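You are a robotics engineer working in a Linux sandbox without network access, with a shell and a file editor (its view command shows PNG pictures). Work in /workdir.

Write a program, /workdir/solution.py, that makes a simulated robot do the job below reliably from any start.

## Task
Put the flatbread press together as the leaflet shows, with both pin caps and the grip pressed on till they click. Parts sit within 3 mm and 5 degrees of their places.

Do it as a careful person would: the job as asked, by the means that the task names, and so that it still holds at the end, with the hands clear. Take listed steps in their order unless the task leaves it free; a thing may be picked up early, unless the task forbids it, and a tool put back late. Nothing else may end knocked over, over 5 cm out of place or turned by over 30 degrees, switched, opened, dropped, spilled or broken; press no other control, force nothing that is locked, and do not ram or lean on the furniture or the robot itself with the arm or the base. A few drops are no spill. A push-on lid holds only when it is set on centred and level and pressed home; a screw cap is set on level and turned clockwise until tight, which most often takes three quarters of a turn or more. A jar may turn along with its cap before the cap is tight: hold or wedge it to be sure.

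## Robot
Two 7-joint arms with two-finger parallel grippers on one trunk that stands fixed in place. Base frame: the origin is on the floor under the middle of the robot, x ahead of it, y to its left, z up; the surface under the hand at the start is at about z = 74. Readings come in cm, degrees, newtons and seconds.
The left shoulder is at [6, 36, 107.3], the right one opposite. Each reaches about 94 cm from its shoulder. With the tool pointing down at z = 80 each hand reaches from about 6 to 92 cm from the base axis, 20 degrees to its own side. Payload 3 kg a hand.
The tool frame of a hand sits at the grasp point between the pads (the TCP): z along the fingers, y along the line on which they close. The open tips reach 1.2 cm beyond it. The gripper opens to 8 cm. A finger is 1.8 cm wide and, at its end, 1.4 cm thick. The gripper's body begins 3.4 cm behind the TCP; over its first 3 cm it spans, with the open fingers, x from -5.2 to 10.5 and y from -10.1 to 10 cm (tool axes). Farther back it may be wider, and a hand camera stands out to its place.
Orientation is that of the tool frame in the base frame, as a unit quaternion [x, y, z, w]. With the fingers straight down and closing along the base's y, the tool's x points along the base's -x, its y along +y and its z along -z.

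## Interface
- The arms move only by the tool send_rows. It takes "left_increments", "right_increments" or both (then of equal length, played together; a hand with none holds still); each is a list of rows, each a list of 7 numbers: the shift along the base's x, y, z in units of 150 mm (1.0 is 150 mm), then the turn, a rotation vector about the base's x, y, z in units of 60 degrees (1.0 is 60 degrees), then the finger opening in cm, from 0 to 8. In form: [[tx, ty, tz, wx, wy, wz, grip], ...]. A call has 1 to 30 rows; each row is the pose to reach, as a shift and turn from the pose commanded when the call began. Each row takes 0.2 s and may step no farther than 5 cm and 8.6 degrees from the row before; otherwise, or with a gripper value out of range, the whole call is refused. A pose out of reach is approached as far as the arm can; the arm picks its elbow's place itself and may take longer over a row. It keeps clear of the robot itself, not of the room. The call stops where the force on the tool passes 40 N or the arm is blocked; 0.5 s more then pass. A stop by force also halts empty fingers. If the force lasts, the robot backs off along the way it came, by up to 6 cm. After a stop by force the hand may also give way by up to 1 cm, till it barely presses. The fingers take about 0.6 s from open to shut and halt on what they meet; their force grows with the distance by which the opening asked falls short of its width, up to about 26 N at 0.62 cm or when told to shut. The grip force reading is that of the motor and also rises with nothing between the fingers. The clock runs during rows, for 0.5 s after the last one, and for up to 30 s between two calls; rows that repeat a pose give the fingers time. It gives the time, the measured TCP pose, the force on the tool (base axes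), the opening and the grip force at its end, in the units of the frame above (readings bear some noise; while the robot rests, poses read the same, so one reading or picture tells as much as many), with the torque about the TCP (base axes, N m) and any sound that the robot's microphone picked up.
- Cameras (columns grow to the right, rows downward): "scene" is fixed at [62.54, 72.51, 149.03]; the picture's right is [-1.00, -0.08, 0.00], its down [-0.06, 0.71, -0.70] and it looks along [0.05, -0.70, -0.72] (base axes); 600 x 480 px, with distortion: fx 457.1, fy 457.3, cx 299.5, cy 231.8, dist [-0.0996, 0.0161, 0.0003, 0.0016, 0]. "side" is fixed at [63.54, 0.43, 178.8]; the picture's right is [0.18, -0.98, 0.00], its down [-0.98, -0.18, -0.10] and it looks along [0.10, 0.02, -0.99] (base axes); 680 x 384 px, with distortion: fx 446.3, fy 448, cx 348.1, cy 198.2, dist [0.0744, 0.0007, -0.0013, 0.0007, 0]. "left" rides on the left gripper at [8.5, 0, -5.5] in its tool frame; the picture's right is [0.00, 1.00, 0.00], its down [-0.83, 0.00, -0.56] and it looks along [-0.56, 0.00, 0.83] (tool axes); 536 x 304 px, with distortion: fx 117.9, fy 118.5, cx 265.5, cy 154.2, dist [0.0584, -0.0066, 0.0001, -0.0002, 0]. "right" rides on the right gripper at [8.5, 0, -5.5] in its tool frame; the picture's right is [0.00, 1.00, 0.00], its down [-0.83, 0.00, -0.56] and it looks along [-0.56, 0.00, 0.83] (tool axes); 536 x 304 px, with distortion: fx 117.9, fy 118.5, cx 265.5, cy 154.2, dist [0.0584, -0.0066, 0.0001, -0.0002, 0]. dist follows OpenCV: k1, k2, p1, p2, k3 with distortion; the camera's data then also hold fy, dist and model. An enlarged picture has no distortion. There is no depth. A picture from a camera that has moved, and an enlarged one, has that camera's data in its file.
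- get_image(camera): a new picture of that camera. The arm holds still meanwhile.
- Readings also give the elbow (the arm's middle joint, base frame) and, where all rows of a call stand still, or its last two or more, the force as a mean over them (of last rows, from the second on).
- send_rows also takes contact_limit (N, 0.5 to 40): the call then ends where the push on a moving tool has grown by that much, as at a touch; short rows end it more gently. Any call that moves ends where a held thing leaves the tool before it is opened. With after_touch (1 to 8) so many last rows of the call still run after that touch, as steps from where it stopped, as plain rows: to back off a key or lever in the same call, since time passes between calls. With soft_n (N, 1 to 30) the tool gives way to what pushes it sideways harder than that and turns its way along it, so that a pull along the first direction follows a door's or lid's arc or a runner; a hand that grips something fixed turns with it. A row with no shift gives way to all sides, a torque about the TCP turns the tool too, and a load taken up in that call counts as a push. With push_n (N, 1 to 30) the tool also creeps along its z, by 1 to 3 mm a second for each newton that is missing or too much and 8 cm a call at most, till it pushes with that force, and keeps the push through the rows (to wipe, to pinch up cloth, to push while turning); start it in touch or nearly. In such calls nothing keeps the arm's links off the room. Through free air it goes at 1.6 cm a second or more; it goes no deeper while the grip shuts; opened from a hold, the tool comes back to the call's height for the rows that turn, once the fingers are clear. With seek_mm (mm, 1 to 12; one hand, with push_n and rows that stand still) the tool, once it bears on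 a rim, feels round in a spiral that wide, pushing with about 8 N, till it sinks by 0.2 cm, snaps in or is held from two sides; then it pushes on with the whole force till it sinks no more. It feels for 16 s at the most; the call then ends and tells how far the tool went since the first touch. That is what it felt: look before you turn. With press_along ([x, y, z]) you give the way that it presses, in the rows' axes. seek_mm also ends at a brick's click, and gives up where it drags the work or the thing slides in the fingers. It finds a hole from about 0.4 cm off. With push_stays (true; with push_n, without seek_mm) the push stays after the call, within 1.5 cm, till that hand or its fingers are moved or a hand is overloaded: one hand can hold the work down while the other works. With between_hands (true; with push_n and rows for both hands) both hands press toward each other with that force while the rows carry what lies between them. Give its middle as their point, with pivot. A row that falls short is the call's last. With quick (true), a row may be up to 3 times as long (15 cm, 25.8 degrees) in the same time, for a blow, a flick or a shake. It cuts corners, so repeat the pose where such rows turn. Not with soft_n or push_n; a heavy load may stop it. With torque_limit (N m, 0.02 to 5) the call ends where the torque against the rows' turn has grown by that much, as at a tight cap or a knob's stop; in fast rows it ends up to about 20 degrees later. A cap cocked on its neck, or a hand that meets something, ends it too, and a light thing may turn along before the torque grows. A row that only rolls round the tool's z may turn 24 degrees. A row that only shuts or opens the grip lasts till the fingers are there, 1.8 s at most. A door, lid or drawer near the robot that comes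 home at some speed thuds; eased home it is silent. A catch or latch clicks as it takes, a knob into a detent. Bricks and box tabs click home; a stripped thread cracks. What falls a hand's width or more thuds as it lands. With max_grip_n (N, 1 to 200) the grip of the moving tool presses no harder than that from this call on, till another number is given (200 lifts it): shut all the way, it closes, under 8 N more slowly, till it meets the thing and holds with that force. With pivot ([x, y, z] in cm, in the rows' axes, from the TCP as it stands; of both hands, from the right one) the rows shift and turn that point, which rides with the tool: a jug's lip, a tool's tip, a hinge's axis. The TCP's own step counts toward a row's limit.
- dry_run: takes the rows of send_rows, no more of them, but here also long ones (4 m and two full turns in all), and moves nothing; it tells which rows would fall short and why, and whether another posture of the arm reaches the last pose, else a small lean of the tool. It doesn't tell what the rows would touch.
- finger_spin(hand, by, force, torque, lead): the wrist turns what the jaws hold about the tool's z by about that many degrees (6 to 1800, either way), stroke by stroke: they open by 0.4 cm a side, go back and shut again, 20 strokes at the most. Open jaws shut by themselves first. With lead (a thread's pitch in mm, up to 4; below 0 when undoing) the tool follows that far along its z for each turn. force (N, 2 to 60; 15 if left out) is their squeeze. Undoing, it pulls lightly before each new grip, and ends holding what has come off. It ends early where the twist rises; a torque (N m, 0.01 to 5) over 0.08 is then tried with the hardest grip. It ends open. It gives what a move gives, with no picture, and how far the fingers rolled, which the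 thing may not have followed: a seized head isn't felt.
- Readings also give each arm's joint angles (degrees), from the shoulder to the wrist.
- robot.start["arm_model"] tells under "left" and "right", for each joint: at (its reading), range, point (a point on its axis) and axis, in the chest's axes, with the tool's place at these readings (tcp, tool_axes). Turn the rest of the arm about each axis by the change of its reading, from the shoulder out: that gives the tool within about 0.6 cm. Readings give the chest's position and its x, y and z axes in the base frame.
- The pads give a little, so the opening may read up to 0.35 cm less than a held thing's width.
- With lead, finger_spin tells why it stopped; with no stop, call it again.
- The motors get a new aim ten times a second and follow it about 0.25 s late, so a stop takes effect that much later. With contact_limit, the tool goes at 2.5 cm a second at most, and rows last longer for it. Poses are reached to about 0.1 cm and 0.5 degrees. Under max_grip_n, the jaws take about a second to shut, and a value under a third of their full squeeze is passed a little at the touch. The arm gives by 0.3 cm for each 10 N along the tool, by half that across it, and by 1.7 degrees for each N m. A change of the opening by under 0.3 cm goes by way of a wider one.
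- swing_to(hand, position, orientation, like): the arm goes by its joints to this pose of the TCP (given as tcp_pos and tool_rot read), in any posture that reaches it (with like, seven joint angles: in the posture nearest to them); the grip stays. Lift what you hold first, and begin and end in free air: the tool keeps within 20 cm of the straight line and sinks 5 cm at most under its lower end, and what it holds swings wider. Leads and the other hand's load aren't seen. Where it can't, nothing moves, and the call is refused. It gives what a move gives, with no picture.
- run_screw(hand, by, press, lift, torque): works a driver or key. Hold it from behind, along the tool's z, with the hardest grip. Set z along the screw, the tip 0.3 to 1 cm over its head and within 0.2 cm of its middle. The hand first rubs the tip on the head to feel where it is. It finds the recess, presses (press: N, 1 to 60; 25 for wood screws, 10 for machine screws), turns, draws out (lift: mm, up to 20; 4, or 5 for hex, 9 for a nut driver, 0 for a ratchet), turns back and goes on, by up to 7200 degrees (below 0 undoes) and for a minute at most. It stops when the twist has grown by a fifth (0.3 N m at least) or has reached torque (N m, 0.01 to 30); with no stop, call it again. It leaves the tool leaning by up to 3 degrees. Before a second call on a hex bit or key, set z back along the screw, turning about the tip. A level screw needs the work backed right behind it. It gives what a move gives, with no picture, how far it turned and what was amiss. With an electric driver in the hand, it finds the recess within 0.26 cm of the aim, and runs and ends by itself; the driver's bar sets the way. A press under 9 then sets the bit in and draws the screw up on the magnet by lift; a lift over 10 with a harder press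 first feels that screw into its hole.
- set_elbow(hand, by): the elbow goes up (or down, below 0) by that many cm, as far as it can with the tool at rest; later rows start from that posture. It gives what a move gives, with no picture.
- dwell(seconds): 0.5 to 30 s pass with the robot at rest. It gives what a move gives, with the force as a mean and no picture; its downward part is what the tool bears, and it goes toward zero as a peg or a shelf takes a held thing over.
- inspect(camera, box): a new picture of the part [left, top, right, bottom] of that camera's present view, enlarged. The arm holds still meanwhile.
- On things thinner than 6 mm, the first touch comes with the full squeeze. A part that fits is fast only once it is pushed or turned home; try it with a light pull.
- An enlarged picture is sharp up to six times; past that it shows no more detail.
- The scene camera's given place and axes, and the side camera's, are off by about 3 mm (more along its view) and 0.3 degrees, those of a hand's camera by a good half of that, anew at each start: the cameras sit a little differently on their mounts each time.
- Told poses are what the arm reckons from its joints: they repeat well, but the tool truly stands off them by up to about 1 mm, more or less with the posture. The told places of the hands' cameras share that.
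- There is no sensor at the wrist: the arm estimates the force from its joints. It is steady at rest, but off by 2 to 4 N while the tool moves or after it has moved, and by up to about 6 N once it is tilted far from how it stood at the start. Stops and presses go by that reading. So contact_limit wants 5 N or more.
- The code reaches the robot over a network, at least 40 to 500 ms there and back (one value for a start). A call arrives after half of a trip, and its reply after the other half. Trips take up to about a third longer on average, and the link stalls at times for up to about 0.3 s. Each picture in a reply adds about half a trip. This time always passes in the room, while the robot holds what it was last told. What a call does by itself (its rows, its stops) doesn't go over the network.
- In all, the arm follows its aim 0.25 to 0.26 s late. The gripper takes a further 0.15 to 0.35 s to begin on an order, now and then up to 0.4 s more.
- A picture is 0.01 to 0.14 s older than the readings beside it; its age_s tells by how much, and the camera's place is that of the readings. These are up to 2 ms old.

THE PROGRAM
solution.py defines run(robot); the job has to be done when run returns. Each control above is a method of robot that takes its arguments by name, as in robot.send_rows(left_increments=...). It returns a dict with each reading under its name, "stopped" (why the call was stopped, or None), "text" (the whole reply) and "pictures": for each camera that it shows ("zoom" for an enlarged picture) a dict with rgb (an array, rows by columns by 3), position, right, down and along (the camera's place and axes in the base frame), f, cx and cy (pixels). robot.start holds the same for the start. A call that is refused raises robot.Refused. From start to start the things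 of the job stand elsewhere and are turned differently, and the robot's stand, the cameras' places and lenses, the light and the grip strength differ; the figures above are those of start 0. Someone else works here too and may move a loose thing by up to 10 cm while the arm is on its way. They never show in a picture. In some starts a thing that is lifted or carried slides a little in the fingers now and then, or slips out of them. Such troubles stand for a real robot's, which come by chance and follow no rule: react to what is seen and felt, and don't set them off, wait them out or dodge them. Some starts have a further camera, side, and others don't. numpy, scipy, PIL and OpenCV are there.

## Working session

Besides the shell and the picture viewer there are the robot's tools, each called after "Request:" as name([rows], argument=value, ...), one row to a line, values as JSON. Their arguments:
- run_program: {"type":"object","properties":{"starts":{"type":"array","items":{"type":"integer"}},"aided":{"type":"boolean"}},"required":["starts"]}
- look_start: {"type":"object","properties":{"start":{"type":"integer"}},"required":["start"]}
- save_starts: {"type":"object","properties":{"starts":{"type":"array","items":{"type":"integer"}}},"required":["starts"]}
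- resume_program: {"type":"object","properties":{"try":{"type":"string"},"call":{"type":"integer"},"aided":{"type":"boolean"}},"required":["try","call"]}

Start 0 reads:
t: 0.0
left_tcp_pos: [58.33, 24.47, 108.43]
left_tool_rot: [-0.001, 1.0, 0.0, 0.0]
left_contact_force: [0.0, 0.0, 0.0]
left_moment: [0.0, 0.0, 0.0]
left_finger_gap: 8.0
left_gripper_force: 0.1
left_joint angles: [5.2, -2.6, 7.1, 119.6, 0.4, 62.9, 12.3]
left_elbow: [12.59, 34.4, 139.19]
right_tcp_pos: [62.66, -21.45, 107.71]
right_tool_rot: [-0.001, 1.0, 0.0, 0.001]
right_contact_force: [0.0, 0.0, 0.0]
right_moment: [0.0, 0.0, 0.0]
right_finger_gap: 8.0
right_gripper_force: 0.0
right_joint angles: [10.0, 6.1, 4.5, 110.0, -0.5, 63.9, 14.7]
right_elbow: [17.2, -33.39, 137.9]
chest position: [-0.01, -0.0, 107.3]
chest axes: [[1.0, 0.0004, 0.0], [-0.0004, 1.0, 0.0], [0.0, 0.0, 1.0]]
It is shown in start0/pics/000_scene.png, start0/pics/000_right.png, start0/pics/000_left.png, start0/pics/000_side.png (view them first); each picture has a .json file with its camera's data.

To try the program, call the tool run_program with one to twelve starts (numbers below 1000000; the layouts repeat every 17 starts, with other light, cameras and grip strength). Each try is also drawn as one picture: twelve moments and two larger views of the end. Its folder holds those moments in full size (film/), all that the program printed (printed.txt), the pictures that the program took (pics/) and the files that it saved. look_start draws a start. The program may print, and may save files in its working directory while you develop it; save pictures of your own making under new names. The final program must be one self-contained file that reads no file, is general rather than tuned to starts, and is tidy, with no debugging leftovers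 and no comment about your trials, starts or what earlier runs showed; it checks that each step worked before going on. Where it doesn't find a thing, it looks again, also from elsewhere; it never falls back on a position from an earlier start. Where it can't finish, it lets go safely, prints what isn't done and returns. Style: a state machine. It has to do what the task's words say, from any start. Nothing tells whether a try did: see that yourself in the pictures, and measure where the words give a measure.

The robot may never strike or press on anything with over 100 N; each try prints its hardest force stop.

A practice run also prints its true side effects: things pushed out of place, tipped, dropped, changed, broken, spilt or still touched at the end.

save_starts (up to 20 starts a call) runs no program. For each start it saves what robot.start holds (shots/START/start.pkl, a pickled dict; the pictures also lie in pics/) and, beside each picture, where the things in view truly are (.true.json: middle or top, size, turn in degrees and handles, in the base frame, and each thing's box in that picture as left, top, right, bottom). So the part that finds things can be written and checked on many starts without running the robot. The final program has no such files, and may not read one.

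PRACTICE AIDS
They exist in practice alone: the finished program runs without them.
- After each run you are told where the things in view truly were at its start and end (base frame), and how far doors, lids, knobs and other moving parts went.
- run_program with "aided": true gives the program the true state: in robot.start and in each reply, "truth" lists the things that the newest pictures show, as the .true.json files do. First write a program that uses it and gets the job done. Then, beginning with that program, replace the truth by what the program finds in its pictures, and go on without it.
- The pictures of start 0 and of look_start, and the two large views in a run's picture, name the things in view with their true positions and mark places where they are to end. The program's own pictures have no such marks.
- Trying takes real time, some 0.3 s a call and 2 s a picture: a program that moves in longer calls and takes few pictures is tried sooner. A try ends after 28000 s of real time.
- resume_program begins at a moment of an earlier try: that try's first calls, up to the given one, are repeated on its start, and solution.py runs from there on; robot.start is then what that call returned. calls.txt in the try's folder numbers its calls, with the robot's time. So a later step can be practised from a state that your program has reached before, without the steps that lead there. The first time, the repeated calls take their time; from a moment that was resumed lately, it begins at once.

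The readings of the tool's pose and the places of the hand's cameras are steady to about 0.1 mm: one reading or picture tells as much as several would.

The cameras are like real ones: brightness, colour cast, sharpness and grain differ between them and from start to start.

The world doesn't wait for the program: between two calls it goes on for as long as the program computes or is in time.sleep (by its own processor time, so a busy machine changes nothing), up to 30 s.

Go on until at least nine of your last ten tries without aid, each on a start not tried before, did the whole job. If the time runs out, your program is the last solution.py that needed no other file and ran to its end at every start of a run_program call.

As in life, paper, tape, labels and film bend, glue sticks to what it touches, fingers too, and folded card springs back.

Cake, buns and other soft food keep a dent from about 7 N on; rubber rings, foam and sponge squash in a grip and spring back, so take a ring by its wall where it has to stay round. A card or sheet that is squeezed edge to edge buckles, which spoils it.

```bash
cd /workdir; ls -laR . | head -50; for f in start0/pics/*.json; do echo $f; cat $f; echo; done; nproc; free -g; python3 -c "import cv2, scipy, numpy; print(cv2.__version__, scipy.__version__, numpy.__version__)"; pip list 2>/dev/null
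```

```text
.:
total 16
drwxr-xr-x  4 agent agent 4096 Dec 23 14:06 .
drwxr-xr-x 22 root  root  4096 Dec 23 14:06 ..
drwxr-xr-x  2 agent agent 4096 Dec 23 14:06 pics
drwxr-xr-x  3 agent agent 4096 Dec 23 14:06 start0

./pics:
total 8
drwxr-xr-x 2 agent agent 4096 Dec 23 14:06 .
drwxr-xr-x 4 agent agent 4096 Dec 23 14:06 ..

./start0:
total 12
drwxr-xr-x 3 agent agent 4096 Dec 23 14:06 .
drwxr-xr-x 4 agent agent 4096 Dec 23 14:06 ..
drwxr-xr-x 2 agent agent 4096 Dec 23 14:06 pics

./start0/pics:
total 1260
drwxr-xr-x 2 agent agent   4096 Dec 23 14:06 .
drwxr-xr-x 3 agent agent   4096 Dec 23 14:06 ..
-rw-r--r-- 1 agent agent    271 Jan  1  1970 000_left.json
-rw-r--r-- 1 agent agent 233435 Jan  1  1970 000_left.png
-rw-r--r-- 1 agent agent    272 Jan  1  1970 000_right.json
-rw-r--r-- 1 agent agent 221449 Jan  1  1970 000_right.png
-rw-r--r-- 1 agent agent    273 Jan  1  1970 000_scene.json
-rw-r--r-- 1 agent agent 429598 Jan  1  1970 000_scene.png
-rw-r--r-- 1 agent agent    272 Jan  1  1970 000_side.json
-rw-r--r-- 1 agent agent 373502 Jan  1  1970 000_side.png
start0/pics/000_left.json
{"position": [49.74, 24.51, 113.9], "right": [-0.0024, 1.0, 0.0014], "down": [0.8261, 0.0012, 0.5634], "along": [0.5634, 0.0026, -0.8261], "f": 117.9, "cx": 265.5, "cy": 154.2, "fy": 118.5, "dist": [0.0584, -0.0066, 0.0001, -0.0002, 0], "model": "radial", "age_s": 0.025}
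start0/pics/000_right.json
{"position": [54.13, -21.44, 113.11], "right": [-0.0017, 1.0, 0.0026], "down": [0.8258, -0.0001, 0.564], "along": [0.564, 0.0031, -0.8258], "f": 117.9, "cx": 265.5, "cy": 154.2, "fy": 118.5, "dist": [0.0584, -0.0066, 0.0001, -0.0002, 0], "model": "radial", "age_s": 0.039}
start0/pics/000_scene.json
{"position": [62.54, 72.51, 149.03], "right": [-0.997, -0.077, 0.0], "down": [-0.0551, 0.7133, -0.6987], "along": [0.0538, -0.6966, -0.7154], "f": 457.1, "cx": 299.5, "cy": 231.8, "fy": 457.3, "dist": [-0.0996, 0.0161, 0.0003, 0.0016, 0], "model": "radial", "age_s": 0.087}
start0/pics/000_side.json
{"position": [63.54, 0.43, 178.8], "right": [0.1803, -0.9836, 0.0], "down": [-0.9786, -0.1794, -0.1009], "along": [0.0993, 0.0182, -0.9949], "f": 446.3, "cx": 348.1, "cy": 198.2, "fy": 448.0, "dist": [0.0744, 0.0007, -0.0013, 0.0007, 0], "model": "radial", "age_s": 0.067}
2
               total        used        free      shared  buff/cache   available
Mem:               3           0           3           0           0           3
Swap:              0           0           0
4.12.0 1.16.1 2.3.5
```

View /workdir/start0/pics/000_scene.png

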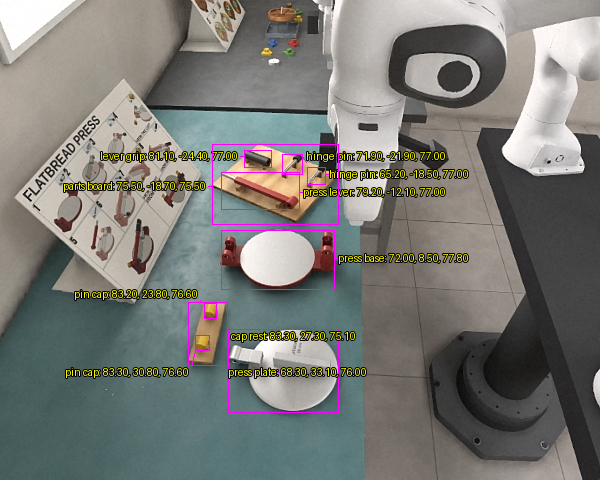

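View /workdir/start0/pics/000_side.png

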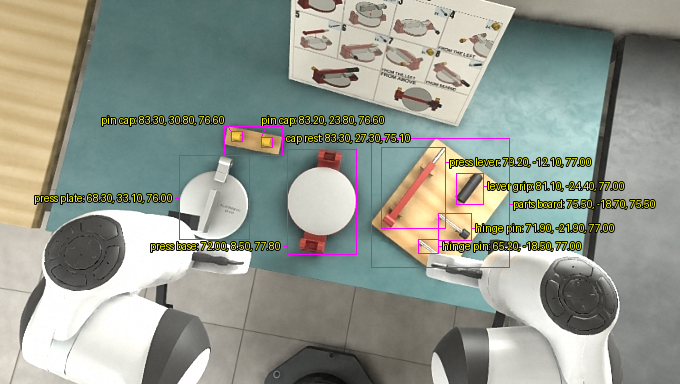

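View /workdir/start0/pics/000_left.png

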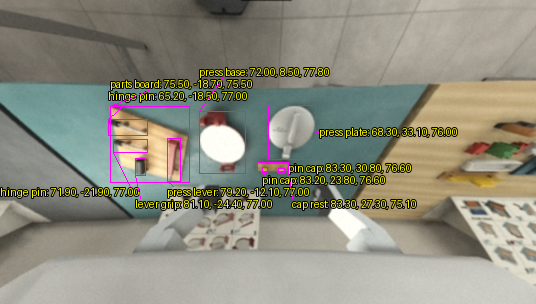

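View /workdir/start0/pics/000_right.png

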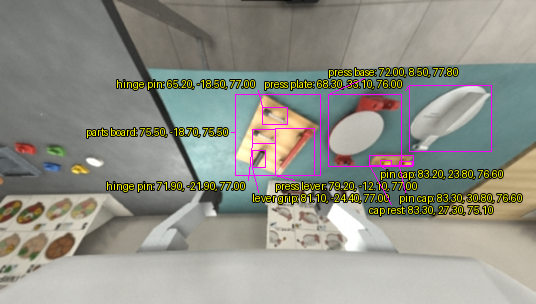

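Request:
save_starts(starts=[0,1,2,3,4,5,6,7,8,9,10,11,12,13,14,15,16])

```text
shots/0: start.pkl, pics/000_scene.true.json, pics/000_right.true.json, pics/000_left.true.json, pics/000_side.true.json
shots/1: start.pkl, pics/000_scene.true.json, pics/000_right.true.json, pics/000_left.true.json, pics/000_side.true.json
shots/2: start.pkl, pics/000_scene.true.json, pics/000_right.true.json, pics/000_left.true.json, pics/000_side.true.json
shots/3: start.pkl, pics/000_scene.true.json, pics/000_right.true.json, pics/000_left.true.json, pics/000_side.true.json
shots/4: start.pkl, pics/000_scene.true.json, pics/000_right.true.json, pics/000_left.true.json, pics/000_side.true.json
shots/5: start.pkl, pics/000_scene.true.json, pics/000_right.true.json, pics/000_left.true.json, pics/000_side.true.json
shots/6: start.pkl, pics/000_scene.true.json, pics/000_right.true.json, pics/000_left.true.json, pics/000_side.true.json
shots/7: start.pkl, pics/000_scene.true.json, pics/000_right.true.json, pics/000_left.true.json, pics/000_side.true.json
shots/8: start.pkl, pics/000_scene.true.json, pics/000_right.true.json, pics/000_left.true.json, pics/000_side.true.json
shots/9: start.pkl, pics/000_scene.true.json, pics/000_right.true.json, pics/000_left.true.json, pics/000_side.true.json
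shots/10: start.pkl, pics/000_scene.true.json, pics/000_right.true.json, pics/000_left.true.json, pics/000_side.true.json
shots/11: start.pkl, pics/000_scene.true.json, pics/000_right.true.json, pics/000_left.true.json, pics/000_side.true.json
shots/12: start.pkl, pics/000_scene.true.json, pics/000_right.true.json, pics/000_left.true.json, pics/000_side.true.json
shots/13: start.pkl, pics/000_scene.true.json, pics/000_right.true.json, pics/000_left.true.json, pics/000_side.true.json
shots/14: start.pkl, pics/000_scene.true.json, pics/000_right.true.json, pics/000_left.true.json, pics/000_side.true.json
shots/15: start.pkl, pics/000_scene.true.json, pics/000_right.true.json, pics/000_left.true.json, pics/000_side.true.json
shots/16: start.pkl, pics/000_scene.true.json, pics/000_right.true.json, pics/000_left.true.json, pics/000_side.true.json
```

```bash
cd /workdir; ls -R shots | head -40; cat shots/0/pics/*scene.true.json; python3 -c "
import pickle
s=pickle.load(open('shots/0/start.pkl','rb'))
for k,v in s.items():
    if k=='pictures':
        for c,p in v.items(): print(c,{a:(b if a!='rgb' else b.shape) for a,b in p.items()})
    else: print(k,v)
"
```

```text
shots:
0
1
10
11
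12
13
14
15
16
2
3
4
5
6
7
8
9

shots/0:
pics
start.pkl

shots/0/pics:
000_left.json
000_left.png
000_left.true.json
000_right.json
000_right.png
000_right.true.json
000_scene.json
000_scene.png
000_scene.true.json
000_side.json
000_side.png
000_side.true.json

shots/1:
pics
start.pkl
{"time_s": 0.0, "things": [{"name": "press plate", "centre": [68.3, 33.1, 76.0], "size": [16.0, 19.5, 4.0], "yaw": -96.0, "tilt": 0, "foot_top_z": [74.0, 78.0], "box": [228, 329, 338, 412]}, {"name": "press lever", "centre": [79.2, -12.1, 77.0], "size": [2.6, 2.2, 22.1], "yaw": -117.0, "tilt": 90, "foot_top_z": [75.9, 78.1], "box": [221, 172, 299, 209]}, {"name": "hinge pin", "centre": [71.9, -21.9, 77.0], "size": [2.0, 2.0, 8.3], "yaw": -123.0, "tilt": 90, "foot_top_z": [76.0, 78.0], "box": [282, 154, 302, 174]}, {"name": "hinge pin", "centre": [65.2, -18.5, 77.0], "size": [2.0, 2.0, 8.3], "yaw": -123.0, "tilt": 90, "foot_top_z": [76.0, 78.0], "box": [307, 167, 325, 184]}, {"name": "pin cap", "centre": [83.2, 23.8, 76.6], "size": [2.0, 2.0, 2.0], "yaw": 89.0, "tilt": 90, "foot_top_z": [75.6, 77.6], "box": [204, 303, 216, 318]}, {"name": "pin cap", "centre": [83.3, 30.8, 76.6], "size": [2.0, 2.0, 2.0], "yaw": 89.0, "tilt": 90, "foot_top_z": [75.6, 77.6], "box": [195, 335, 209, 350]}, {"name": "lever grip", "centre": [81.1, -24.4, 77.0], "size": [2.4, 2.4, 7.5], "yaw": -117.0, "tilt": 91, "foot_top_z": [75.7, 78.2], "box": [244, 150, 271, 167]}, {"name": "parts board", "centre": [75.5, -18.7, 75.5], "size": [21.0, 25.5, 2.9], "yaw": -117.0, "tilt": 0, "foot_top_z": [74.0, 76.9], "box": [212, 144, 338, 224]}, {"name": "press base", "centre": [72.0, 8.5, 77.8], "size": [16.0, 24.0, 7.7], "yaw": -90.0, "tilt": 0, "foot_top_z": [74.0, 81.7], "box": [221, 230, 334, 289]}, {"name": "cap rest", "centre":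 [83.3, 27.3, 75.1], "size": [13.0, 4.4, 2.1], "yaw": -91.0, "tilt": 0, "foot_top_z": [74.0, 76.1], "box": [188, 302, 227, 365]}]}stopped None
text t: 0.0
left_tcp_pos: [58.33, 24.47, 108.43]
left_tool_rot: [-0.001, 1.0, 0.0, 0.0]
left_contact_force: [0.0, 0.0, 0.0]
left_moment: [0.0, 0.0, 0.0]
left_finger_gap: 8.0
left_gripper_force: 0.1
left_joint angles: [5.2, -2.6, 7.1, 119.6, 0.4, 62.9, 12.3]
left_elbow: [12.59, 34.4, 139.19]
right_tcp_pos: [62.66, -21.45, 107.71]
right_tool_rot: [-0.001, 1.0, 0.0, 0.001]
right_contact_force: [0.0, 0.0, 0.0]
right_moment: [0.0, 0.0, 0.0]
right_finger_gap: 8.0
right_gripper_force: 0.0
right_joint angles: [10.0, 6.1, 4.5, 110.0, -0.5, 63.9, 14.7]
right_elbow: [17.2, -33.39, 137.9]
chest position: [-0.01, -0.0, 107.3]
chest axes: [[1.0, 0.0004, 0.0], [-0.0004, 1.0, 0.0], [0.0, 0.0, 1.0]]
t 0.0
left_tcp_pos [58.33, 24.47, 108.43]
left_tool_rot [-0.001, 1.0, 0.0, 0.0]
left_contact_force [0.0, 0.0, 0.0]
left_moment [0.0, 0.0, 0.0]
left_finger_gap 8.0
left_gripper_force 0.1
left_joint angles [5.2, -2.6, 7.1, 119.6, 0.4, 62.9, 12.3]
left_elbow [12.59, 34.4, 139.19]
right_tcp_pos [62.66, -21.45, 107.71]
right_tool_rot [-0.001, 1.0, 0.0, 0.001]
right_contact_force [0.0, 0.0, 0.0]
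right_moment [0.0, 0.0, 0.0]
right_finger_gap 8.0
right_gripper_force 0.0
right_joint angles [10.0, 6.1, 4.5, 110.0, -0.5, 63.9, 14.7]
right_elbow [17.2, -33.39, 137.9]
chest position [-0.01, -0.0, 107.3]
chest axes [[1.0, 0.0004, 0.0], [-0.0004, 1.0, 0.0], [0.0, 0.0, 1.0]]
scene {'position': array([ 62.54,  72.51, 149.03]), 'right': array([-0.997, -0.077,  0.   ]), 'down': array([-0.0551,  0.7133, -0.6987]), 'along': array([ 0.0538, -0.6966, -0.7154]), 'f': 457.1, 'cx': 299.5, 'cy': 231.8, 'fy': 457.3, 'dist': array([-0.0996,  0.0161,  0.0003,  0.0016,  0.    ]), 'model': 'radial', 'age_s': 0.087, 'rgb': (480, 600, 3)}
right {'position': array([ 54.13, -21.44, 113.11]), 'right': array([-0.0017,  1.    ,  0.0026]), 'down': array([ 8.258e-01, -1.000e-04,  5.640e-01]), 'along': array([ 0.564 ,  0.0031, -0.8258]), 'f': 117.9, 'cx': 265.5, 'cy': 154.2, 'fy': 118.5, 'dist': array([ 0.0584, -0.0066,  0.0001, -0.0002,  0.    ]), 'model': 'radial', 'age_s': 0.039, 'rgb': (304, 536, 3)}
left {'position': array([ 49.74,  24.51, 113.9 ]), 'right': array([-0.0024,  1.    ,  0.0014]), 'down': array([0.8261, 0.0012, 0.5634]), 'along': array([ 0.5634,  0.0026, -0.8261]), 'f': 117.9, 'cx': 265.5, 'cy': 154.2, 'fy': 118.5, 'dist': array([ 0.0584, -0.0066,  0.0001, -0.0002,  0.    ]), 'model': 'radial', 'age_s': 0.025, 'rgb': (304, 536, 3)}
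side {'position': array([ 63.54,   0.43, 178.8 ]), 'right': array([ 0.1803, -0.9836,  0.    ]), 'down': array([-0.9786, -0.1794, -0.1009]), 'along': array([ 0.0993,  0.0182, -0.9949]), 'f': 446.3, 'cx': 348.1, 'cy': 198.2, 'fy': 448.0, 'dist': array([ 0.0744,  0.0007, -0.0013,  0.0007,  0.    ]), 'model': 'radial', 'age_s': 0.067, 'rgb': (384, 680, 3)}
arm_model {'left': {'at': [5.23, -2.62, 7.12, 119.64, 0.38, 62.92, 12.28], 'range': [[-164.0, 164.0], [-99.0, 99.0], [-164.0, 164.0], [6.0, 174.0], [-164.0, 164.0], [-33.0, 179.0], [-209.0, 119.0]], 'point': [[6.0, 36.0, 0.0], [6.0, 36.0, 0.0], [4.56, 36.13, 31.57], [12.61, 34.37, 31.94], [49.7, 26.31, 21.83], [49.7, 26.31, 21.83], [58.31, 24.45, 11.14]], 'axis': [[0.0, 0.0, -1.0], [0.0912, 0.9958, 0.0], [0.0454, -0.0042, -0.999], [0.2138, 0.9769, 0.0057], [-0.8706, 0.1879, 0.4546], [0.2109, 0.9775, -0.0002], [-0.0007, 0.0004, 1.0]], 'slides': [False, False, False, False, False, False, False], 'tcp': [58.32, 24.45, 1.14], 'tool_axes': [[-1.0, -0.0019, -0.0007], [-0.0019, 1.0, -0.0004], [0.0007, -0.0004, -1.0]]}, 'right': {'at': [9.98, 6.06, 4.55, 110.0, -0.5, 63.87, 14.67], 'range': [[-164.0, 164.0], [-99.0, 99.0], [-164.0, 164.0], [6.0, 174.0], [-164.0, 164.0], [-33.0, 179.0], [-209.0, 119.0]], 'point': [[6.0, -36.0, 0.0], [6.0, -36.0, 0.0], [9.29, -35.42, 31.42], [17.23, -33.36, 30.55], [54.12, -23.74, 21.11], [54.12, -23.74, 21.11], [62.64, -21.5, 10.42]], 'axis': [[0.0, 0.0, 1.0], [-0.1733, 0.9849, 0.0], [0.1041, 0.0183, 0.9944], [-0.2503, 0.9681, 0.0084], [0.8689, 0.2285, -0.4391], [-0.2541, 0.9672, 0.0005], [0.0013, 0.0009, -1.0]], 'slides': [False, False, False, False, False, False, False], 'tcp': [62.66, -21.49, 0.42], 'tool_axes': [[-1.0, -0.0009, -0.0013], [-0.0009, 1.0, 0.0009], [0.0013, 0.0009, -1.0]]}}
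```

```bash
cd /workdir; mkdir -p dev; cat > dev/summ.py <<'E'
import json,glob,pickle
import numpy as np
for s in range(17):
    th={}
    st=pickle.load(open(f'shots/{s}/start.pkl','rb'))
    seen=[]
    for c in ['scene','side','left','right']:
        try: d=json.load(open(f'shots/{s}/pics/000_{c}.true.json'))
        except: continue
        for t in d['things']:
            k=(t['name'],tuple(t['centre']))
            th[k]=t
    print('START',s,st['left_tcp_pos'],st['right_tcp_pos'],st['chest position'],{c:(p['position'].tolist(),p['rgb'].shape,p['f']) for c,p in st['pictures'].items()})
    for k in sorted(th): 
        t=th[k];print('   ',t['name'],t['centre'],t['size'],t['yaw'],t['tilt'],t['foot_top_z'])
E
python3 dev/summ.py
cat > solution.py <<'E'
def run(robot):
    robot.inspect(camera='side', box=[280,0,520,135])
    robot.inspect(camera='scene', box=[0,70,220,310])
    robot.inspect(camera='side', box=[270,140,380,260])
    robot.inspect(camera='side', box=[365,130,515,275])
    robot.inspect(camera='side', box=[170,115,295,245])
    robot.inspect(camera='scene', box=[210,215,345,300])
    robot.inspect(camera='scene', box=[205,135,345,230])
    r=robot.inspect(camera='scene', box=[180,295,345,420])
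    print(r['text'])
    print({k:(v if k!='rgb' else v.shape) for k,v in r['pictures']['zoom'].items()})
E
```

```text
START 0 [58.33, 24.47, 108.43] [62.66, -21.45, 107.71] [-0.01, -0.0, 107.3] {'scene': ([62.54, 72.51, 149.03], (480, 600, 3), 457.1), 'right': ([54.13, -21.44, 113.11], (304, 536, 3), 117.9), 'left': ([49.74, 24.51, 113.9], (304, 536, 3), 117.9), 'side': ([63.54, 0.43, 178.8], (384, 680, 3), 446.3)}
    cap rest [83.3, 27.3, 75.1] [13.0, 4.4, 2.1] -91.0 0 [74.0, 76.1]
    hinge pin [65.2, -18.5, 77.0] [2.0, 2.0, 8.3] -123.0 90 [76.0, 78.0]
    hinge pin [71.9, -21.9, 77.0] [2.0, 2.0, 8.3] -123.0 90 [76.0, 78.0]
    lever grip [81.1, -24.4, 77.0] [2.4, 2.4, 7.5] -117.0 91 [75.7, 78.2]
    parts board [75.5, -18.7, 75.5] [21.0, 25.5, 2.9] -117.0 0 [74.0, 76.9]
    pin cap [83.2, 23.8, 76.6] [2.0, 2.0, 2.0] 89.0 90 [75.6, 77.6]
    pin cap [83.3, 30.8, 76.6] [2.0, 2.0, 2.0] 89.0 90 [75.6, 77.6]
    press base [72.0, 8.5, 77.8] [16.0, 24.0, 7.7] -90.0 0 [74.0, 81.7]
    press lever [79.2, -12.1, 77.0] [2.6, 2.2, 22.1] -117.0 90 [75.9, 78.1]
    press plate [68.3, 33.1, 76.0] [16.0, 19.5, 4.0] -96.0 0 [74.0, 78.0]
START 1 [34.83, 66.54, 102.34] [61.89, -24.07, 100.83] [0.01, -0.0, 107.28] {'scene': ([13.67, 97.32, 193.66], (480, 600, 3), 600.3), 'right': ([53.42, -24.07, 106.23], (304, 536, 3), 117.9), 'left': ([26.4, 66.49, 107.81], (304, 536, 3), 117.9), 'side': ([25.24, 24.98, 188.45], (384, 680, 3), 483.3)}
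    hinge pin [69.8, -28.2, 77.0] [2.0, 2.0, 8.3] -74.0 90 [76.0, 78.0]
    hinge pin [76.8, -25.4, 77.0] [2.0, 2.0, 8.3] -74.0 90 [76.0, 78.0]
    lever grip [84.6, -20.1, 77.0] [2.4, 2.4, 7.5] -68.0 91 [75.7, 78.2]
    parts board [76.7, -20.6, 75.5] [21.0, 25.5, 2.9] -68.0 0 [74.0, 76.9]
    pin cap [82.0, 38.2, 76.6] [2.0, 2.0, 2.0] 109.0 90 [75.6, 77.6]
    pin cap [84.3, 31.6, 76.6] [2.0, 2.0, 2.0] 109.0 90 [75.6, 77.6]
    press base [72.0, 8.5, 77.8] [16.0, 24.0, 7.7] -90.0 0 [74.0, 81.7]
    press lever [74.1, -13.5, 77.0] [2.6, 2.2, 22.1] -68.0 90 [75.9, 78.1]
    press plate [65.0, 30.5, 76.0] [16.0, 19.5, 4.0] 161.0 0 [74.0, 78.0]
START 2 [49.37, 29.01, 104.61] [56.77, -25.21, 101.13] [0.01, -0.02, 107.31] {'scene': ([45.04, 6.67, 182.31], (480, 600, 3), 546.0), 'right': ([48.32, -25.23, 106.54], (304, 536, 3), 117.9), 'left': ([40.94, 29.06, 110.09], (304, 536, 3), 117.9), 'side': ([88.84, -22.87, 215.84], (384, 680, 3), 514.3)}
    hinge pin [63.6, -24.3, 77.0] [2.0, 2.0, 8.3] -102.0 90 [76.0, 78.0]
    hinge pin [71.0, -25.3, 77.0] [2.0, 2.0, 8.3] -102.0 90 [76.0, 78.0]
    lever grip [80.4, -24.3, 77.0] [2.4, 2.4, 7.5] -97.0 91 [75.7, 78.2]
    parts board [73.3, -21.0, 75.5] [21.0, 25.5, 2.9] -97.0 0 [74.0, 76.9]
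    pin cap [84.7, 30.0, 76.6] [2.0, 2.0, 2.0] 86.0 90 [75.6, 77.6]
    pin cap [85.3, 37.0, 76.6] [2.0, 2.0, 2.0] 86.0 90 [75.6, 77.6]
    press base [72.0, 8.5, 77.8] [16.0, 24.0, 7.7] -90.0 0 [74.0, 81.7]
    press lever [74.4, -13.5, 77.0] [2.6, 2.2, 22.1] -97.0 90 [75.9, 78.1]
    press plate [65.5, 36.7, 76.0] [16.0, 19.5, 4.0] 145.0 0 [74.0, 78.0]
START 3 [33.04, 68.12, 102.01] [66.02, -18.11, 103.75] [0.0, 0.0, 107.3] {'scene': ([43.72, 109.22, 143.05], (480, 600, 3), 600.3), 'right': ([57.52, -18.14, 109.13], (304, 536, 3), 117.9), 'left': ([24.6, 68.14, 107.49], (304, 536, 3), 117.9), 'side': ([48.43, 20.25, 194.19], (384, 680, 3), 407.7)}
    hinge pin [60.5, -17.5, 77.0] [2.0, 2.0, 8.3] -104.0 90 [76.0, 78.0]
    hinge pin [67.9, -18.6, 77.0] [2.0, 2.0, 8.3] -104.0 90 [76.0, 78.0]
    lever grip [77.4, -17.9, 77.0] [2.4, 2.4, 7.5] -98.0 91 [75.7, 78.2]
    parts board [70.3, -14.4, 75.5] [21.0, 25.5, 2.9] -98.0 0 [74.0, 76.9]
    pin cap [85.5, 31.9, 76.6] [2.0, 2.0, 2.0] 86.0 90 [75.6, 77.6]
    pin cap [85.9, 38.9, 76.6] [2.0, 2.0, 2.0] 86.0 90 [75.6, 77.6]
    press base [72.0, 13.5, 77.8] [16.0, 24.0, 7.7] -90.0 0 [74.0, 81.7]
    press lever [71.6, -7.0, 77.0] [2.6, 2.2, 22.1] -98.0 90 [75.9, 78.1]
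    press plate [68.0, 37.7, 76.0] [16.0, 19.5, 4.0] 103.0 0 [74.0, 78.0]
START 4 [34.33, 66.95, 103.83] [60.11, -16.58, 105.11] [0.02, 0.01, 107.28] {'scene': ([31.52, 86.29, 163.63], (480, 600, 3), 599.6), 'right': ([51.61, -16.63, 110.5], (304, 536, 3), 117.9), 'left': ([25.88, 66.89, 109.3], (304, 536, 3), 117.9), 'side': ([40.37, 57.54, 222.75], (384, 680, 3), 514.3)}
    hinge pin [64.1, -18.9, 77.0] [2.0, 2.0, 8.3] -99.0 90 [76.0, 78.0]
    hinge pin [71.6, -19.4, 77.0] [2.0, 2.0, 8.3] -99.0 90 [76.0, 78.0]
    lever grip [81.0, -17.8, 77.0] [2.4, 2.4, 7.5] -93.0 91 [75.7, 78.2]
    parts board [73.6, -14.9, 75.5] [21.0, 25.5, 2.9] -93.0 0 [74.0, 76.9]
    pin cap [84.7, 25.4, 76.6] [2.0, 2.0, 2.0] 89.0 90 [75.6, 77.6]
    pin cap [84.8, 32.4, 76.6] [2.0, 2.0, 2.0] 89.0 90 [75.6, 77.6]
    press base [72.0, 8.5, 77.8] [16.0, 24.0, 7.7] -90.0 0 [74.0, 81.7]
    press lever [74.2, -7.4, 77.0] [2.6, 2.2, 22.1] -93.0 90 [75.9, 78.1]
    press plate [69.1, 34.8, 76.0] [16.0, 19.5, 4.0] -86.0 0 [74.0, 78.0]
START 5 [51.73, 18.08, 108.53] [61.14, -27.12, 98.9] [0.0, -0.0, 107.28] {'scene': ([25.62, 62.21, 143.07], (480, 600, 3), 508.4), 'right': ([52.64, -27.12, 104.31], (304, 536, 3), 117.9), 'left': ([43.2, 18.12, 114.04], (304, 536, 3), 117.9), 'side': ([78.44, 7.92, 179.63], (384, 680, 3), 452.5)}
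    hinge pin [60.8, -30.1, 77.0] [2.0, 2.0, 8.3] -90.0 90 [76.0, 78.0]
    hinge pin [68.3, -29.4, 77.0] [2.0, 2.0, 8.3] -90.0 90 [76.0, 78.0]
    lever grip [77.3, -26.5, 77.0] [2.4, 2.4, 7.5] -85.0 91 [75.7, 78.2]
    parts board [69.6, -24.7, 75.5] [21.0, 25.5, 2.9] -85.0 0 [74.0, 76.9]
    pin cap [84.0, 30.8, 76.6] [2.0, 2.0, 2.0] 91.0 90 [75.6, 77.6]
    pin cap [84.1, 23.8, 76.6] [2.0, 2.0, 2.0] 91.0 90 [75.6, 77.6]
    press base [72.0, 3.5, 77.8] [16.0, 24.0, 7.7] -90.0 0 [74.0, 81.7]
    press lever [69.2, -17.2, 77.0] [2.6, 2.2, 22.1] -85.0 90 [75.9, 78.1]
    press plate [67.6, 27.2, 76.0] [16.0, 19.5, 4.0] -138.0 0 [74.0, 78.0]
START 6 [53.59, 30.11, 103.29] [60.73, -21.09, 101.85] [0.0, 0.01, 107.31] {'scene': ([98.68, 66.18, 150.88], (480, 600, 3), 487.2), 'right': ([52.21, -21.08, 107.22], (304, 536, 3), 117.9), 'left': ([45.02, 30.15, 108.78], (304, 536, 3), 117.9), 'side': ([44.65, 24.55, 175.18], (384, 680, 3), 510.3)}
    cap rest [83.9, 34.2, 75.1] [13.0, 4.4, 2.1] -83.0 0 [74.0, 76.1]
    hinge pin [62.4, -18.5, 77.0] [2.0, 2.0, 8.3] -98.0 90 [76.0, 78.0]
    hinge pin [69.9, -18.9, 77.0] [2.0, 2.0, 8.3] -98.0 90 [76.0, 78.0]
    lever grip [79.2, -17.3, 77.0] [2.4, 2.4, 7.5] -93.0 91 [75.7, 78.2]
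    parts board [71.9, -14.4, 75.5] [21.0, 25.5, 2.9] -93.0 0 [74.0, 76.9]
    pin cap [83.4, 37.6, 76.6] [2.0, 2.0, 2.0] 97.0 90 [75.6, 77.6]
    pin cap [84.3, 30.7, 76.6] [2.0, 2.0, 2.0] 97.0 90 [75.6, 77.6]
    press base [72.0, 13.5, 77.8] [16.0, 24.0, 7.7] -90.0 0 [74.0, 81.7]
    press lever [72.5, -7.0, 77.0] [2.6, 2.2, 22.1] -93.0 90 [75.9, 78.1]
    press plate [66.5, 38.3, 76.0] [16.0, 19.5, 4.0] -96.0 0 [74.0, 78.0]
START 7 [46.32, 23.07, 99.19] [59.55, -29.44, 108.89] [-0.0, -0.01, 107.31] {'scene': ([59.8, 72.93, 141.85], (480, 600, 3), 467.2), 'right': ([51.0, -29.44, 114.28], (304, 536, 3), 117.9), 'left': ([37.75, 23.09, 104.7], (304, 536, 3), 117.9), 'side': ([46.52, 3.91, 175.33], (384, 680, 3), 484.6)}
    cap rest [81.3, 23.0, 75.1] [13.0, 4.4, 2.1] -90.0 0 [74.0, 76.1]
    hinge pin [63.1, -27.4, 77.0] [2.0, 2.0, 8.3] -82.0 90 [76.0, 78.0]
    hinge pin [70.4, -25.7, 77.0] [2.0, 2.0, 8.3] -82.0 90 [76.0, 78.0]
    lever grip [78.9, -21.7, 77.0] [2.4, 2.4, 7.5] -77.0 91 [75.7, 78.2]
    parts board [71.1, -20.9, 75.5] [21.0, 25.5, 2.9] -77.0 0 [74.0, 76.9]
    pin cap [81.2, 26.5, 76.6] [2.0, 2.0, 2.0] 90.0 90 [75.6, 77.6]
    pin cap [81.3, 19.5, 76.6] [2.0, 2.0, 2.0] 90.0 90 [75.6, 77.6]
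    press base [72.0, 3.5, 77.8] [16.0, 24.0, 7.7] -90.0 0 [74.0, 81.7]
    press lever [69.6, -13.6, 77.0] [2.6, 2.2, 22.1] -77.0 90 [75.9, 78.1]
    press plate [66.6, 28.5, 76.0] [16.0, 19.5, 4.0] -3.0 0 [74.0, 78.0]
START 8 [59.89, 23.12, 100.68] [47.32, -20.67, 102.0] [-0.01, 0.01, 107.3] {'scene': ([50.11, -0.07, 176.88], (480, 600, 3), 508.6), 'right': ([38.8, -20.69, 107.41], (304, 536, 3), 117.9), 'left': ([51.36, 23.06, 106.16], (304, 536, 3), 117.9), 'side': ([25.39, -53.78, 189.61], (384, 680, 3), 514.3)}
    cap rest [85.1, 27.0, 75.1] [13.0, 4.4, 2.1] -95.0 0 [74.0, 76.1]
    hinge pin [63.6, -23.2, 77.0] [2.0, 2.0, 8.3] -114.0 90 [76.0, 78.0]
    hinge pin [70.7, -25.7, 77.0] [2.0, 2.0, 8.3] -114.0 90 [76.0, 78.0]
    lever grip [80.1, -26.8, 77.0] [2.4, 2.4, 7.5] -109.0 91 [75.7, 78.2]
    parts board [73.8, -21.9, 75.5] [21.0, 25.5, 2.9] -109.0 0 [74.0, 76.9]
    pin cap [84.8, 23.5, 76.6] [2.0, 2.0, 2.0] 85.0 90 [75.6, 77.6]
    pin cap [85.4, 30.4, 76.6] [2.0, 2.0, 2.0] 85.0 90 [75.6, 77.6]
    press base [72.0, 3.5, 77.8] [16.0, 24.0, 7.7] -90.0 0 [74.0, 81.7]
    press lever [76.4, -14.9, 77.0] [2.6, 2.2, 22.1] -109.0 90 [75.9, 78.1]
    press plate [66.9, 27.5, 76.0] [16.0, 19.5, 4.0] 126.0 0 [74.0, 78.0]
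START 9 [59.51, 22.97, 105.83] [54.03, -20.99, 103.83] [0.0, -0.01, 107.3] {'scene': ([56.15, -74.41, 137.06], (480, 600, 3), 500.1), 'right': ([45.53, -20.93, 109.19], (304, 536, 3), 117.9), 'left': ([51.01, 23.03, 111.31], (304, 536, 3), 117.9), 'side': ([52.01, -2.59, 181.16], (384, 680, 3), 514.3)}
    cap rest [83.9, 17.3, 75.1] [13.0, 4.4, 2.1] -96.0 0 [74.0, 76.1]
    hinge pin [61.8, -29.1, 77.0] [2.0, 2.0, 8.3] -110.0 90 [76.0, 78.0]
    hinge pin [69.1, -31.0, 77.0] [2.0, 2.0, 8.3] -110.0 90 [76.0, 78.0]
    lever grip [78.6, -31.4, 77.0] [2.4, 2.4, 7.5] -105.0 91 [75.7, 78.2]
    parts board [72.0, -27.0, 75.5] [21.0, 25.5, 2.9] -105.0 0 [74.0, 76.9]
    pin cap [83.5, 13.8, 76.6] [2.0, 2.0, 2.0] 84.0 90 [75.6, 77.6]
    pin cap [84.3, 20.7, 76.6] [2.0, 2.0, 2.0] 84.0 90 [75.6, 77.6]
    press base [72.0, -1.5, 77.8] [16.0, 24.0, 7.7] -90.0 0 [74.0, 81.7]
    press lever [74.1, -19.8, 77.0] [2.6, 2.2, 22.1] -105.0 90 [75.9, 78.1]
    press plate [69.2, 30.1, 76.0] [16.0, 19.5, 4.0] 6.0 0 [74.0, 78.0]
START 10 [58.4, 33.3, 103.52] [53.23, -9.65, 106.95] [-0.01, 0.0, 107.32] {'scene': ([1.96, 60.81, 121.5], (480, 600, 3), 526.4), 'right': ([44.75, -9.64, 112.32], (304, 536, 3), 117.9), 'left': ([49.9, 33.36, 109.0], (304, 536, 3), 117.9), 'side': ([53.96, -12.43, 178.87], (384, 680, 3), 336.9)}
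    cap rest [85.6, 36.7, 75.1] [13.0, 4.4, 2.1] -93.0 0 [74.0, 76.1]
    hinge pin [65.0, -17.5, 77.0] [2.0, 2.0, 8.3] -96.0 90 [76.0, 78.0]
    hinge pin [72.5, -17.6, 77.0] [2.0, 2.0, 8.3] -96.0 90 [76.0, 78.0]
    lever grip [81.8, -15.6, 77.0] [2.4, 2.4, 7.5] -90.0 91 [75.7, 78.2]
    parts board [74.3, -13.1, 75.5] [21.0, 25.5, 2.9] -90.0 0 [74.0, 76.9]
    pin cap [85.4, 33.2, 76.6] [2.0, 2.0, 2.0] 87.0 90 [75.6, 77.6]
    pin cap [85.8, 40.2, 76.6] [2.0, 2.0, 2.0] 87.0 90 [75.6, 77.6]
    press base [72.0, 13.5, 77.8] [16.0, 24.0, 7.7] -90.0 0 [74.0, 81.7]
    press lever [74.5, -5.6, 77.0] [2.6, 2.2, 22.1] -90.0 90 [75.9, 78.1]
    press plate [67.6, 39.0, 76.0] [16.0, 19.5, 4.0] 71.0 0 [74.0, 78.0]
START 11 [38.62, 62.4, 99.11] [54.24, -26.39, 107.61] [0.0, -0.0, 107.3] {'scene': ([38.74, 94.59, 148.96], (480, 600, 3), 597.4), 'right': ([45.73, -26.35, 113.01], (304, 536, 3), 117.9), 'left': ([30.04, 62.45, 104.59], (304, 536, 3), 117.9), 'side': ([50.61, 34.12, 193.54], (384, 680, 3), 400.6)}
    hinge pin [60.7, -34.4, 77.0] [2.0, 2.0, 8.3] -99.0 90 [76.0, 78.0]
    hinge pin [68.2, -34.9, 77.0] [2.0, 2.0, 8.3] -99.0 90 [76.0, 78.0]
    lever grip [77.6, -33.5, 77.0] [2.4, 2.4, 7.5] -94.0 91 [75.7, 78.2]
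    parts board [70.3, -30.5, 75.5] [21.0, 25.5, 2.9] -94.0 0 [74.0, 76.9]
    pin cap [84.3, 27.4, 76.6] [2.0, 2.0, 2.0] 93.0 90 [75.6, 77.6]
    pin cap [84.7, 20.4, 76.6] [2.0, 2.0, 2.0] 93.0 90 [75.6, 77.6]
    press base [72.0, -1.5, 77.8] [16.0, 24.0, 7.7] -90.0 0 [74.0, 81.7]
    press lever [71.0, -23.0, 77.0] [2.6, 2.2, 22.1] -94.0 90 [75.9, 78.1]
    press plate [67.2, 26.3, 76.0] [16.0, 19.5, 4.0] -45.0 0 [74.0, 78.0]
START 12 [37.41, 63.88, 99.6] [35.92, -65.39, 102.75] [-0.01, 0.0, 107.31] {'scene': ([10.92, 48.76, 183.74], (480, 600, 3), 600.3), 'right': ([27.45, -65.39, 108.15], (304, 536, 3), 117.9), 'left': ([28.98, 63.85, 105.07], (304, 536, 3), 117.9), 'side': ([39.54, -38.96, 200.85], (384, 680, 3), 514.3)}
    hinge pin [67.1, -26.2, 77.0] [2.0, 2.0, 8.3] -109.0 90 [76.0, 78.0]
    hinge pin [74.4, -27.9, 77.0] [2.0, 2.0, 8.3] -109.0 90 [76.0, 78.0]
    lever grip [83.9, -28.0, 77.0] [2.4, 2.4, 7.5] -103.0 91 [75.7, 78.2]
    pin cap [83.1, 24.1, 76.6] [2.0, 2.0, 2.0] 103.0 90 [75.6, 77.6]
    pin cap [84.6, 17.3, 76.6] [2.0, 2.0, 2.0] 103.0 90 [75.6, 77.6]
    press lever [79.0, -16.6, 77.0] [2.6, 2.2, 22.1] -103.0 90 [75.9, 78.1]
    press plate [67.0, 25.9, 76.0] [16.0, 19.5, 4.0] -158.0 0 [74.0, 78.0]
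START 13 [58.6, 23.13, 104.28] [50.24, -18.67, 104.52] [-0.0, -0.01, 107.3] {'scene': ([56.15, -1.81, 183.64], (480, 600, 3), 523.5), 'right': ([41.76, -18.68, 109.95], (304, 536, 3), 117.9), 'left': ([50.12, 23.15, 109.8], (304, 536, 3), 117.9), 'side': ([54.16, -93.26, 170.3], (384, 680, 3), 514.3)}
    cap rest [83.5, 26.1, 75.1] [13.0, 4.4, 2.1] -97.0 0 [74.0, 76.1]
    hinge pin [67.9, -31.5, 77.0] [2.0, 2.0, 8.3] -75.0 90 [76.0, 78.0]
    hinge pin [75.0, -28.9, 77.0] [2.0, 2.0, 8.3] -75.0 90 [76.0, 78.0]
    lever grip [82.9, -23.7, 77.0] [2.4, 2.4, 7.5] -69.0 91 [75.7, 78.2]
    parts board [75.0, -24.0, 75.5] [21.0, 25.5, 2.9] -69.0 0 [74.0, 76.9]
    pin cap [83.1, 22.6, 76.6] [2.0, 2.0, 2.0] 83.0 90 [75.6, 77.6]
    pin cap [83.9, 29.6, 76.6] [2.0, 2.0, 2.0] 83.0 90 [75.6, 77.6]
    press base [72.0, 3.5, 77.8] [16.0, 24.0, 7.7] -90.0 0 [74.0, 81.7]
    press lever [72.6, -16.9, 77.0] [2.6, 2.2, 22.1] -69.0 90 [75.9, 78.1]
    press plate [68.4, 36.3, 76.0] [16.0, 19.5, 4.0] 162.0 0 [74.0, 78.0]
START 14 [44.2, 74.31, 99.59] [58.09, -22.32, 107.41] [0.01, 0.01, 107.28] {'scene': ([35.48, 82.19, 171.75], (480, 600, 3), 600.3), 'right': ([49.6, -22.29, 112.8], (304, 536, 3), 117.9), 'left': ([35.7, 74.39, 105.08], (304, 536, 3), 117.9), 'side': ([69.87, 33.35, 199.43], (384, 680, 3), 419.4)}
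    cap bar [64.2, 105.5, 74.6] [2.4, 8.4, 1.2] -90.0 0 [74.0, 75.2]
    hinge pin [72.0, -30.7, 77.0] [2.0, 2.0, 8.3] -69.0 90 [76.0, 78.0]
    hinge pin [78.8, -27.4, 77.0] [2.0, 2.0, 8.3] -69.0 90 [76.0, 78.0]
    lever grip [86.2, -21.5, 77.0] [2.4, 2.4, 7.5] -64.0 91 [75.7, 78.2]
    parts board [78.3, -22.6, 75.5] [21.0, 25.5, 2.9] -64.0 0 [74.0, 76.9]
    pin cap [83.4, 26.3, 76.6] [2.0, 2.0, 2.0] 64.0 90 [75.6, 77.6]
    pin cap [86.5, 32.6, 76.6] [2.0, 2.0, 2.0] 64.0 90 [75.6, 77.6]
    press base [72.0, 3.5, 77.8] [16.0, 24.0, 7.7] -90.0 0 [74.0, 81.7]
    press lever [75.2, -15.7, 77.0] [2.6, 2.2, 22.1] -64.0 90 [75.9, 78.1]
    press plate [68.8, 33.4, 76.0] [16.0, 19.5, 4.0] -170.0 0 [74.0, 78.0]
START 15 [54.29, 17.28, 103.57] [52.43, -29.08, 102.99] [0.01, -0.0, 107.29] {'scene': ([49.13, -56.36, 157.31], (480, 600, 3), 477.6), 'right': ([43.89, -29.11, 108.39], (304, 536, 3), 117.9), 'left': ([45.77, 17.23, 109.07], (304, 536, 3), 117.9), 'side': ([47.14, 4.47, 179.29], (384, 680, 3), 508.3)}
    cap rest [86.2, 28.7, 75.1] [13.0, 4.4, 2.1] -108.0 0 [74.0, 76.1]
    hinge pin [65.6, -30.2, 77.0] [2.0, 2.0, 8.3] -103.0 90 [76.0, 78.0]
    hinge pin [73.1, -31.2, 77.0] [2.0, 2.0, 8.3] -103.0 90 [76.0, 78.0]
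    lever grip [82.5, -30.4, 77.0] [2.4, 2.4, 7.5] -98.0 91 [75.7, 78.2]
    parts board [75.4, -26.9, 75.5] [21.0, 25.5, 2.9] -98.0 0 [74.0, 76.9]
    pin cap [85.1, 25.3, 76.6] [2.0, 2.0, 2.0] 72.0 90 [75.6, 77.6]
    pin cap [87.3, 32.0, 76.6] [2.0, 2.0, 2.0] 72.0 90 [75.6, 77.6]
    press base [72.0, 3.5, 77.8] [16.0, 24.0, 7.7] -90.0 0 [74.0, 81.7]
    press lever [76.6, -19.5, 77.0] [2.6, 2.2, 22.1] -98.0 90 [75.9, 78.1]
    press plate [64.0, 26.9, 76.0] [16.0, 19.5, 4.0] 122.0 0 [74.0, 78.0]
START 16 [63.18, 20.22, 100.24] [49.04, -23.32, 105.52] [-0.01, 0.0, 107.29] {'scene': ([38.33, -49.73, 156.81], (480, 600, 3), 521.0), 'right': ([40.59, -23.32, 110.93], (304, 536, 3), 117.9), 'left': ([54.74, 20.22, 105.75], (304, 536, 3), 117.9), 'side': ([90.22, -5.03, 176.27], (384, 680, 3), 416.1)}
    cap rest [84.5, 19.0, 75.1] [13.0, 4.4, 2.1] -83.0 0 [74.0, 76.1]
    hinge pin [64.1, -27.2, 77.0] [2.0, 2.0, 8.3] -107.0 90 [76.0, 78.0]
    hinge pin [71.4, -28.7, 77.0] [2.0, 2.0, 8.3] -107.0 90 [76.0, 78.0]
    lever grip [80.9, -28.6, 77.0] [2.4, 2.4, 7.5] -102.0 91 [75.7, 78.2]
    parts board [74.0, -24.6, 75.5] [21.0, 25.5, 2.9] -102.0 0 [74.0, 76.9]
    pin cap [84.1, 22.5, 76.6] [2.0, 2.0, 2.0] 97.0 90 [75.6, 77.6]
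    pin cap [85.0, 15.6, 76.6] [2.0, 2.0, 2.0] 97.0 90 [75.6, 77.6]
    press base [72.0, -1.5, 77.8] [16.0, 24.0, 7.7] -90.0 0 [74.0, 81.7]
    press lever [75.8, -17.3, 77.0] [2.6, 2.2, 22.1] -102.0 90 [75.9, 78.1]
    press plate [66.6, 19.6, 76.0] [16.0, 19.5, 4.0] -93.0 0 [74.0, 78.0]
```

Request:
run_program(starts=[0])

```text
start 0: the program ran to its end; ended at 4 s after 8 calls; force stops 0; side effects: none; picture: runs/002_start0/film.png
truly, at the start (base frame, cm): press plate middle [68.3, 33.1, 76.0], turned -96.0 degrees; press lever middle [79.2, -12.1, 77.0], turned -117.0 degrees; hinge pin middle [71.9, -21.9, 77.0], turned -123.0 degrees; hinge pin middle [65.2, -18.5, 77.0], turned -123.0 degrees; pin cap middle [83.2, 23.8, 76.6], turned 89.0 degrees; pin cap middle [83.3, 30.8, 76.6], turned 89.0 degrees; lever grip middle [81.1, -24.4, 77.0], turned -117.0 degrees; parts board middle [75.5, -18.7, 75.5], turned -117.0 degrees; press base middle [72.0, 8.5, 77.8], turned -90.0 degrees; cap rest middle [83.3, 27.3, 75.1], turned -91.0 degrees
truly, at the end (base frame, cm): press plate middle [68.3, 33.1, 76.0], turned -96.0 degrees; press lever middle [79.2, -12.1, 77.0], turned -117.0 degrees; hinge pin middle [71.9, -21.9, 77.0], turned -123.0 degrees; hinge pin middle [65.2, -18.5, 77.0], turned -123.0 degrees; pin cap middle [83.2, 23.8, 76.6], turned 89.0 degrees; pin cap middle [83.3, 30.8, 76.6], turned 89.0 degrees; lever grip middle [81.1, -24.4, 77.0], turned -117.0 degrees; parts board middle [75.5, -18.7, 75.5], turned -117.0 degrees; press base middle [72.0, 8.5, 77.8], turned -90.0 degrees; cap rest middle [83.3, 27.3, 75.1], turned -91.0 degrees
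3.55 times; it has an f, cx and cy of its own
{'position': array([ 62.54,  72.51, 149.03]), 'right': array([-0.997, -0.077,  0.   ]), 'down': array([-0.0551,  0.7133, -0.6987]), 'along': array([ 0.0538, -0.6966, -0.7154]), 'f': 1624.3, 'cx': 435.8, 'cy': -215.8, 'age_s': 0.071, 'rgb': (479, 600, 3)}
```

```bash
cd /workdir; ls -R runs/002_start0; cat runs/002_start0/calls.txt; python3 -c "
from PIL import Image
import glob
for f in sorted(glob.glob('runs/002_start0/pics/*.png')): print(f, Image.open(f).size)"
```

```text
runs/002_start0:
calls.txt
film
film.png
pics
printed.txt
solution.py

runs/002_start0/film:
00_0s.png
01_0s.png
02_0s.png
03_0s.png
04_0s.png
05_0s.png
06_4s.png
07_4s.png
08_4s.png
09_4s.png
10_4s.png
11_4s.png

runs/002_start0/pics:
000_left.json
000_left.png
000_right.json
000_right.png
000_scene.json
000_scene.png
000_side.json
000_side.png
001_zoom.json
001_zoom.png
002_zoom.json
002_zoom.png
003_zoom.json
003_zoom.png
004_zoom.json
004_zoom.png
005_zoom.json
005_zoom.png
006_zoom.json
006_zoom.png
007_zoom.json
007_zoom.png
008_zoom.json
008_zoom.png
1 0.2 s inspect
2 0.6 s inspect
3 1.1 s inspect
4 1.6 s inspect
5 2.0 s inspect
6 2.5 s inspect
7 2.9 s inspect
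8 3.4 s inspect
runs/002_start0/pics/000_left.png (536, 304)
runs/002_start0/pics/000_right.png (536, 304)
runs/002_start0/pics/000_scene.png (600, 480)
runs/002_start0/pics/000_side.png (680, 384)
runs/002_start0/pics/001_zoom.png (680, 385)
runs/002_start0/pics/002_zoom.png (600, 479)
runs/002_start0/pics/003_zoom.png (680, 385)
runs/002_start0/pics/004_zoom.png (680, 385)
runs/002_start0/pics/005_zoom.png (680, 385)
runs/002_start0/pics/006_zoom.png (600, 479)
runs/002_start0/pics/007_zoom.png (600, 479)
runs/002_start0/pics/008_zoom.png (600, 479)
```

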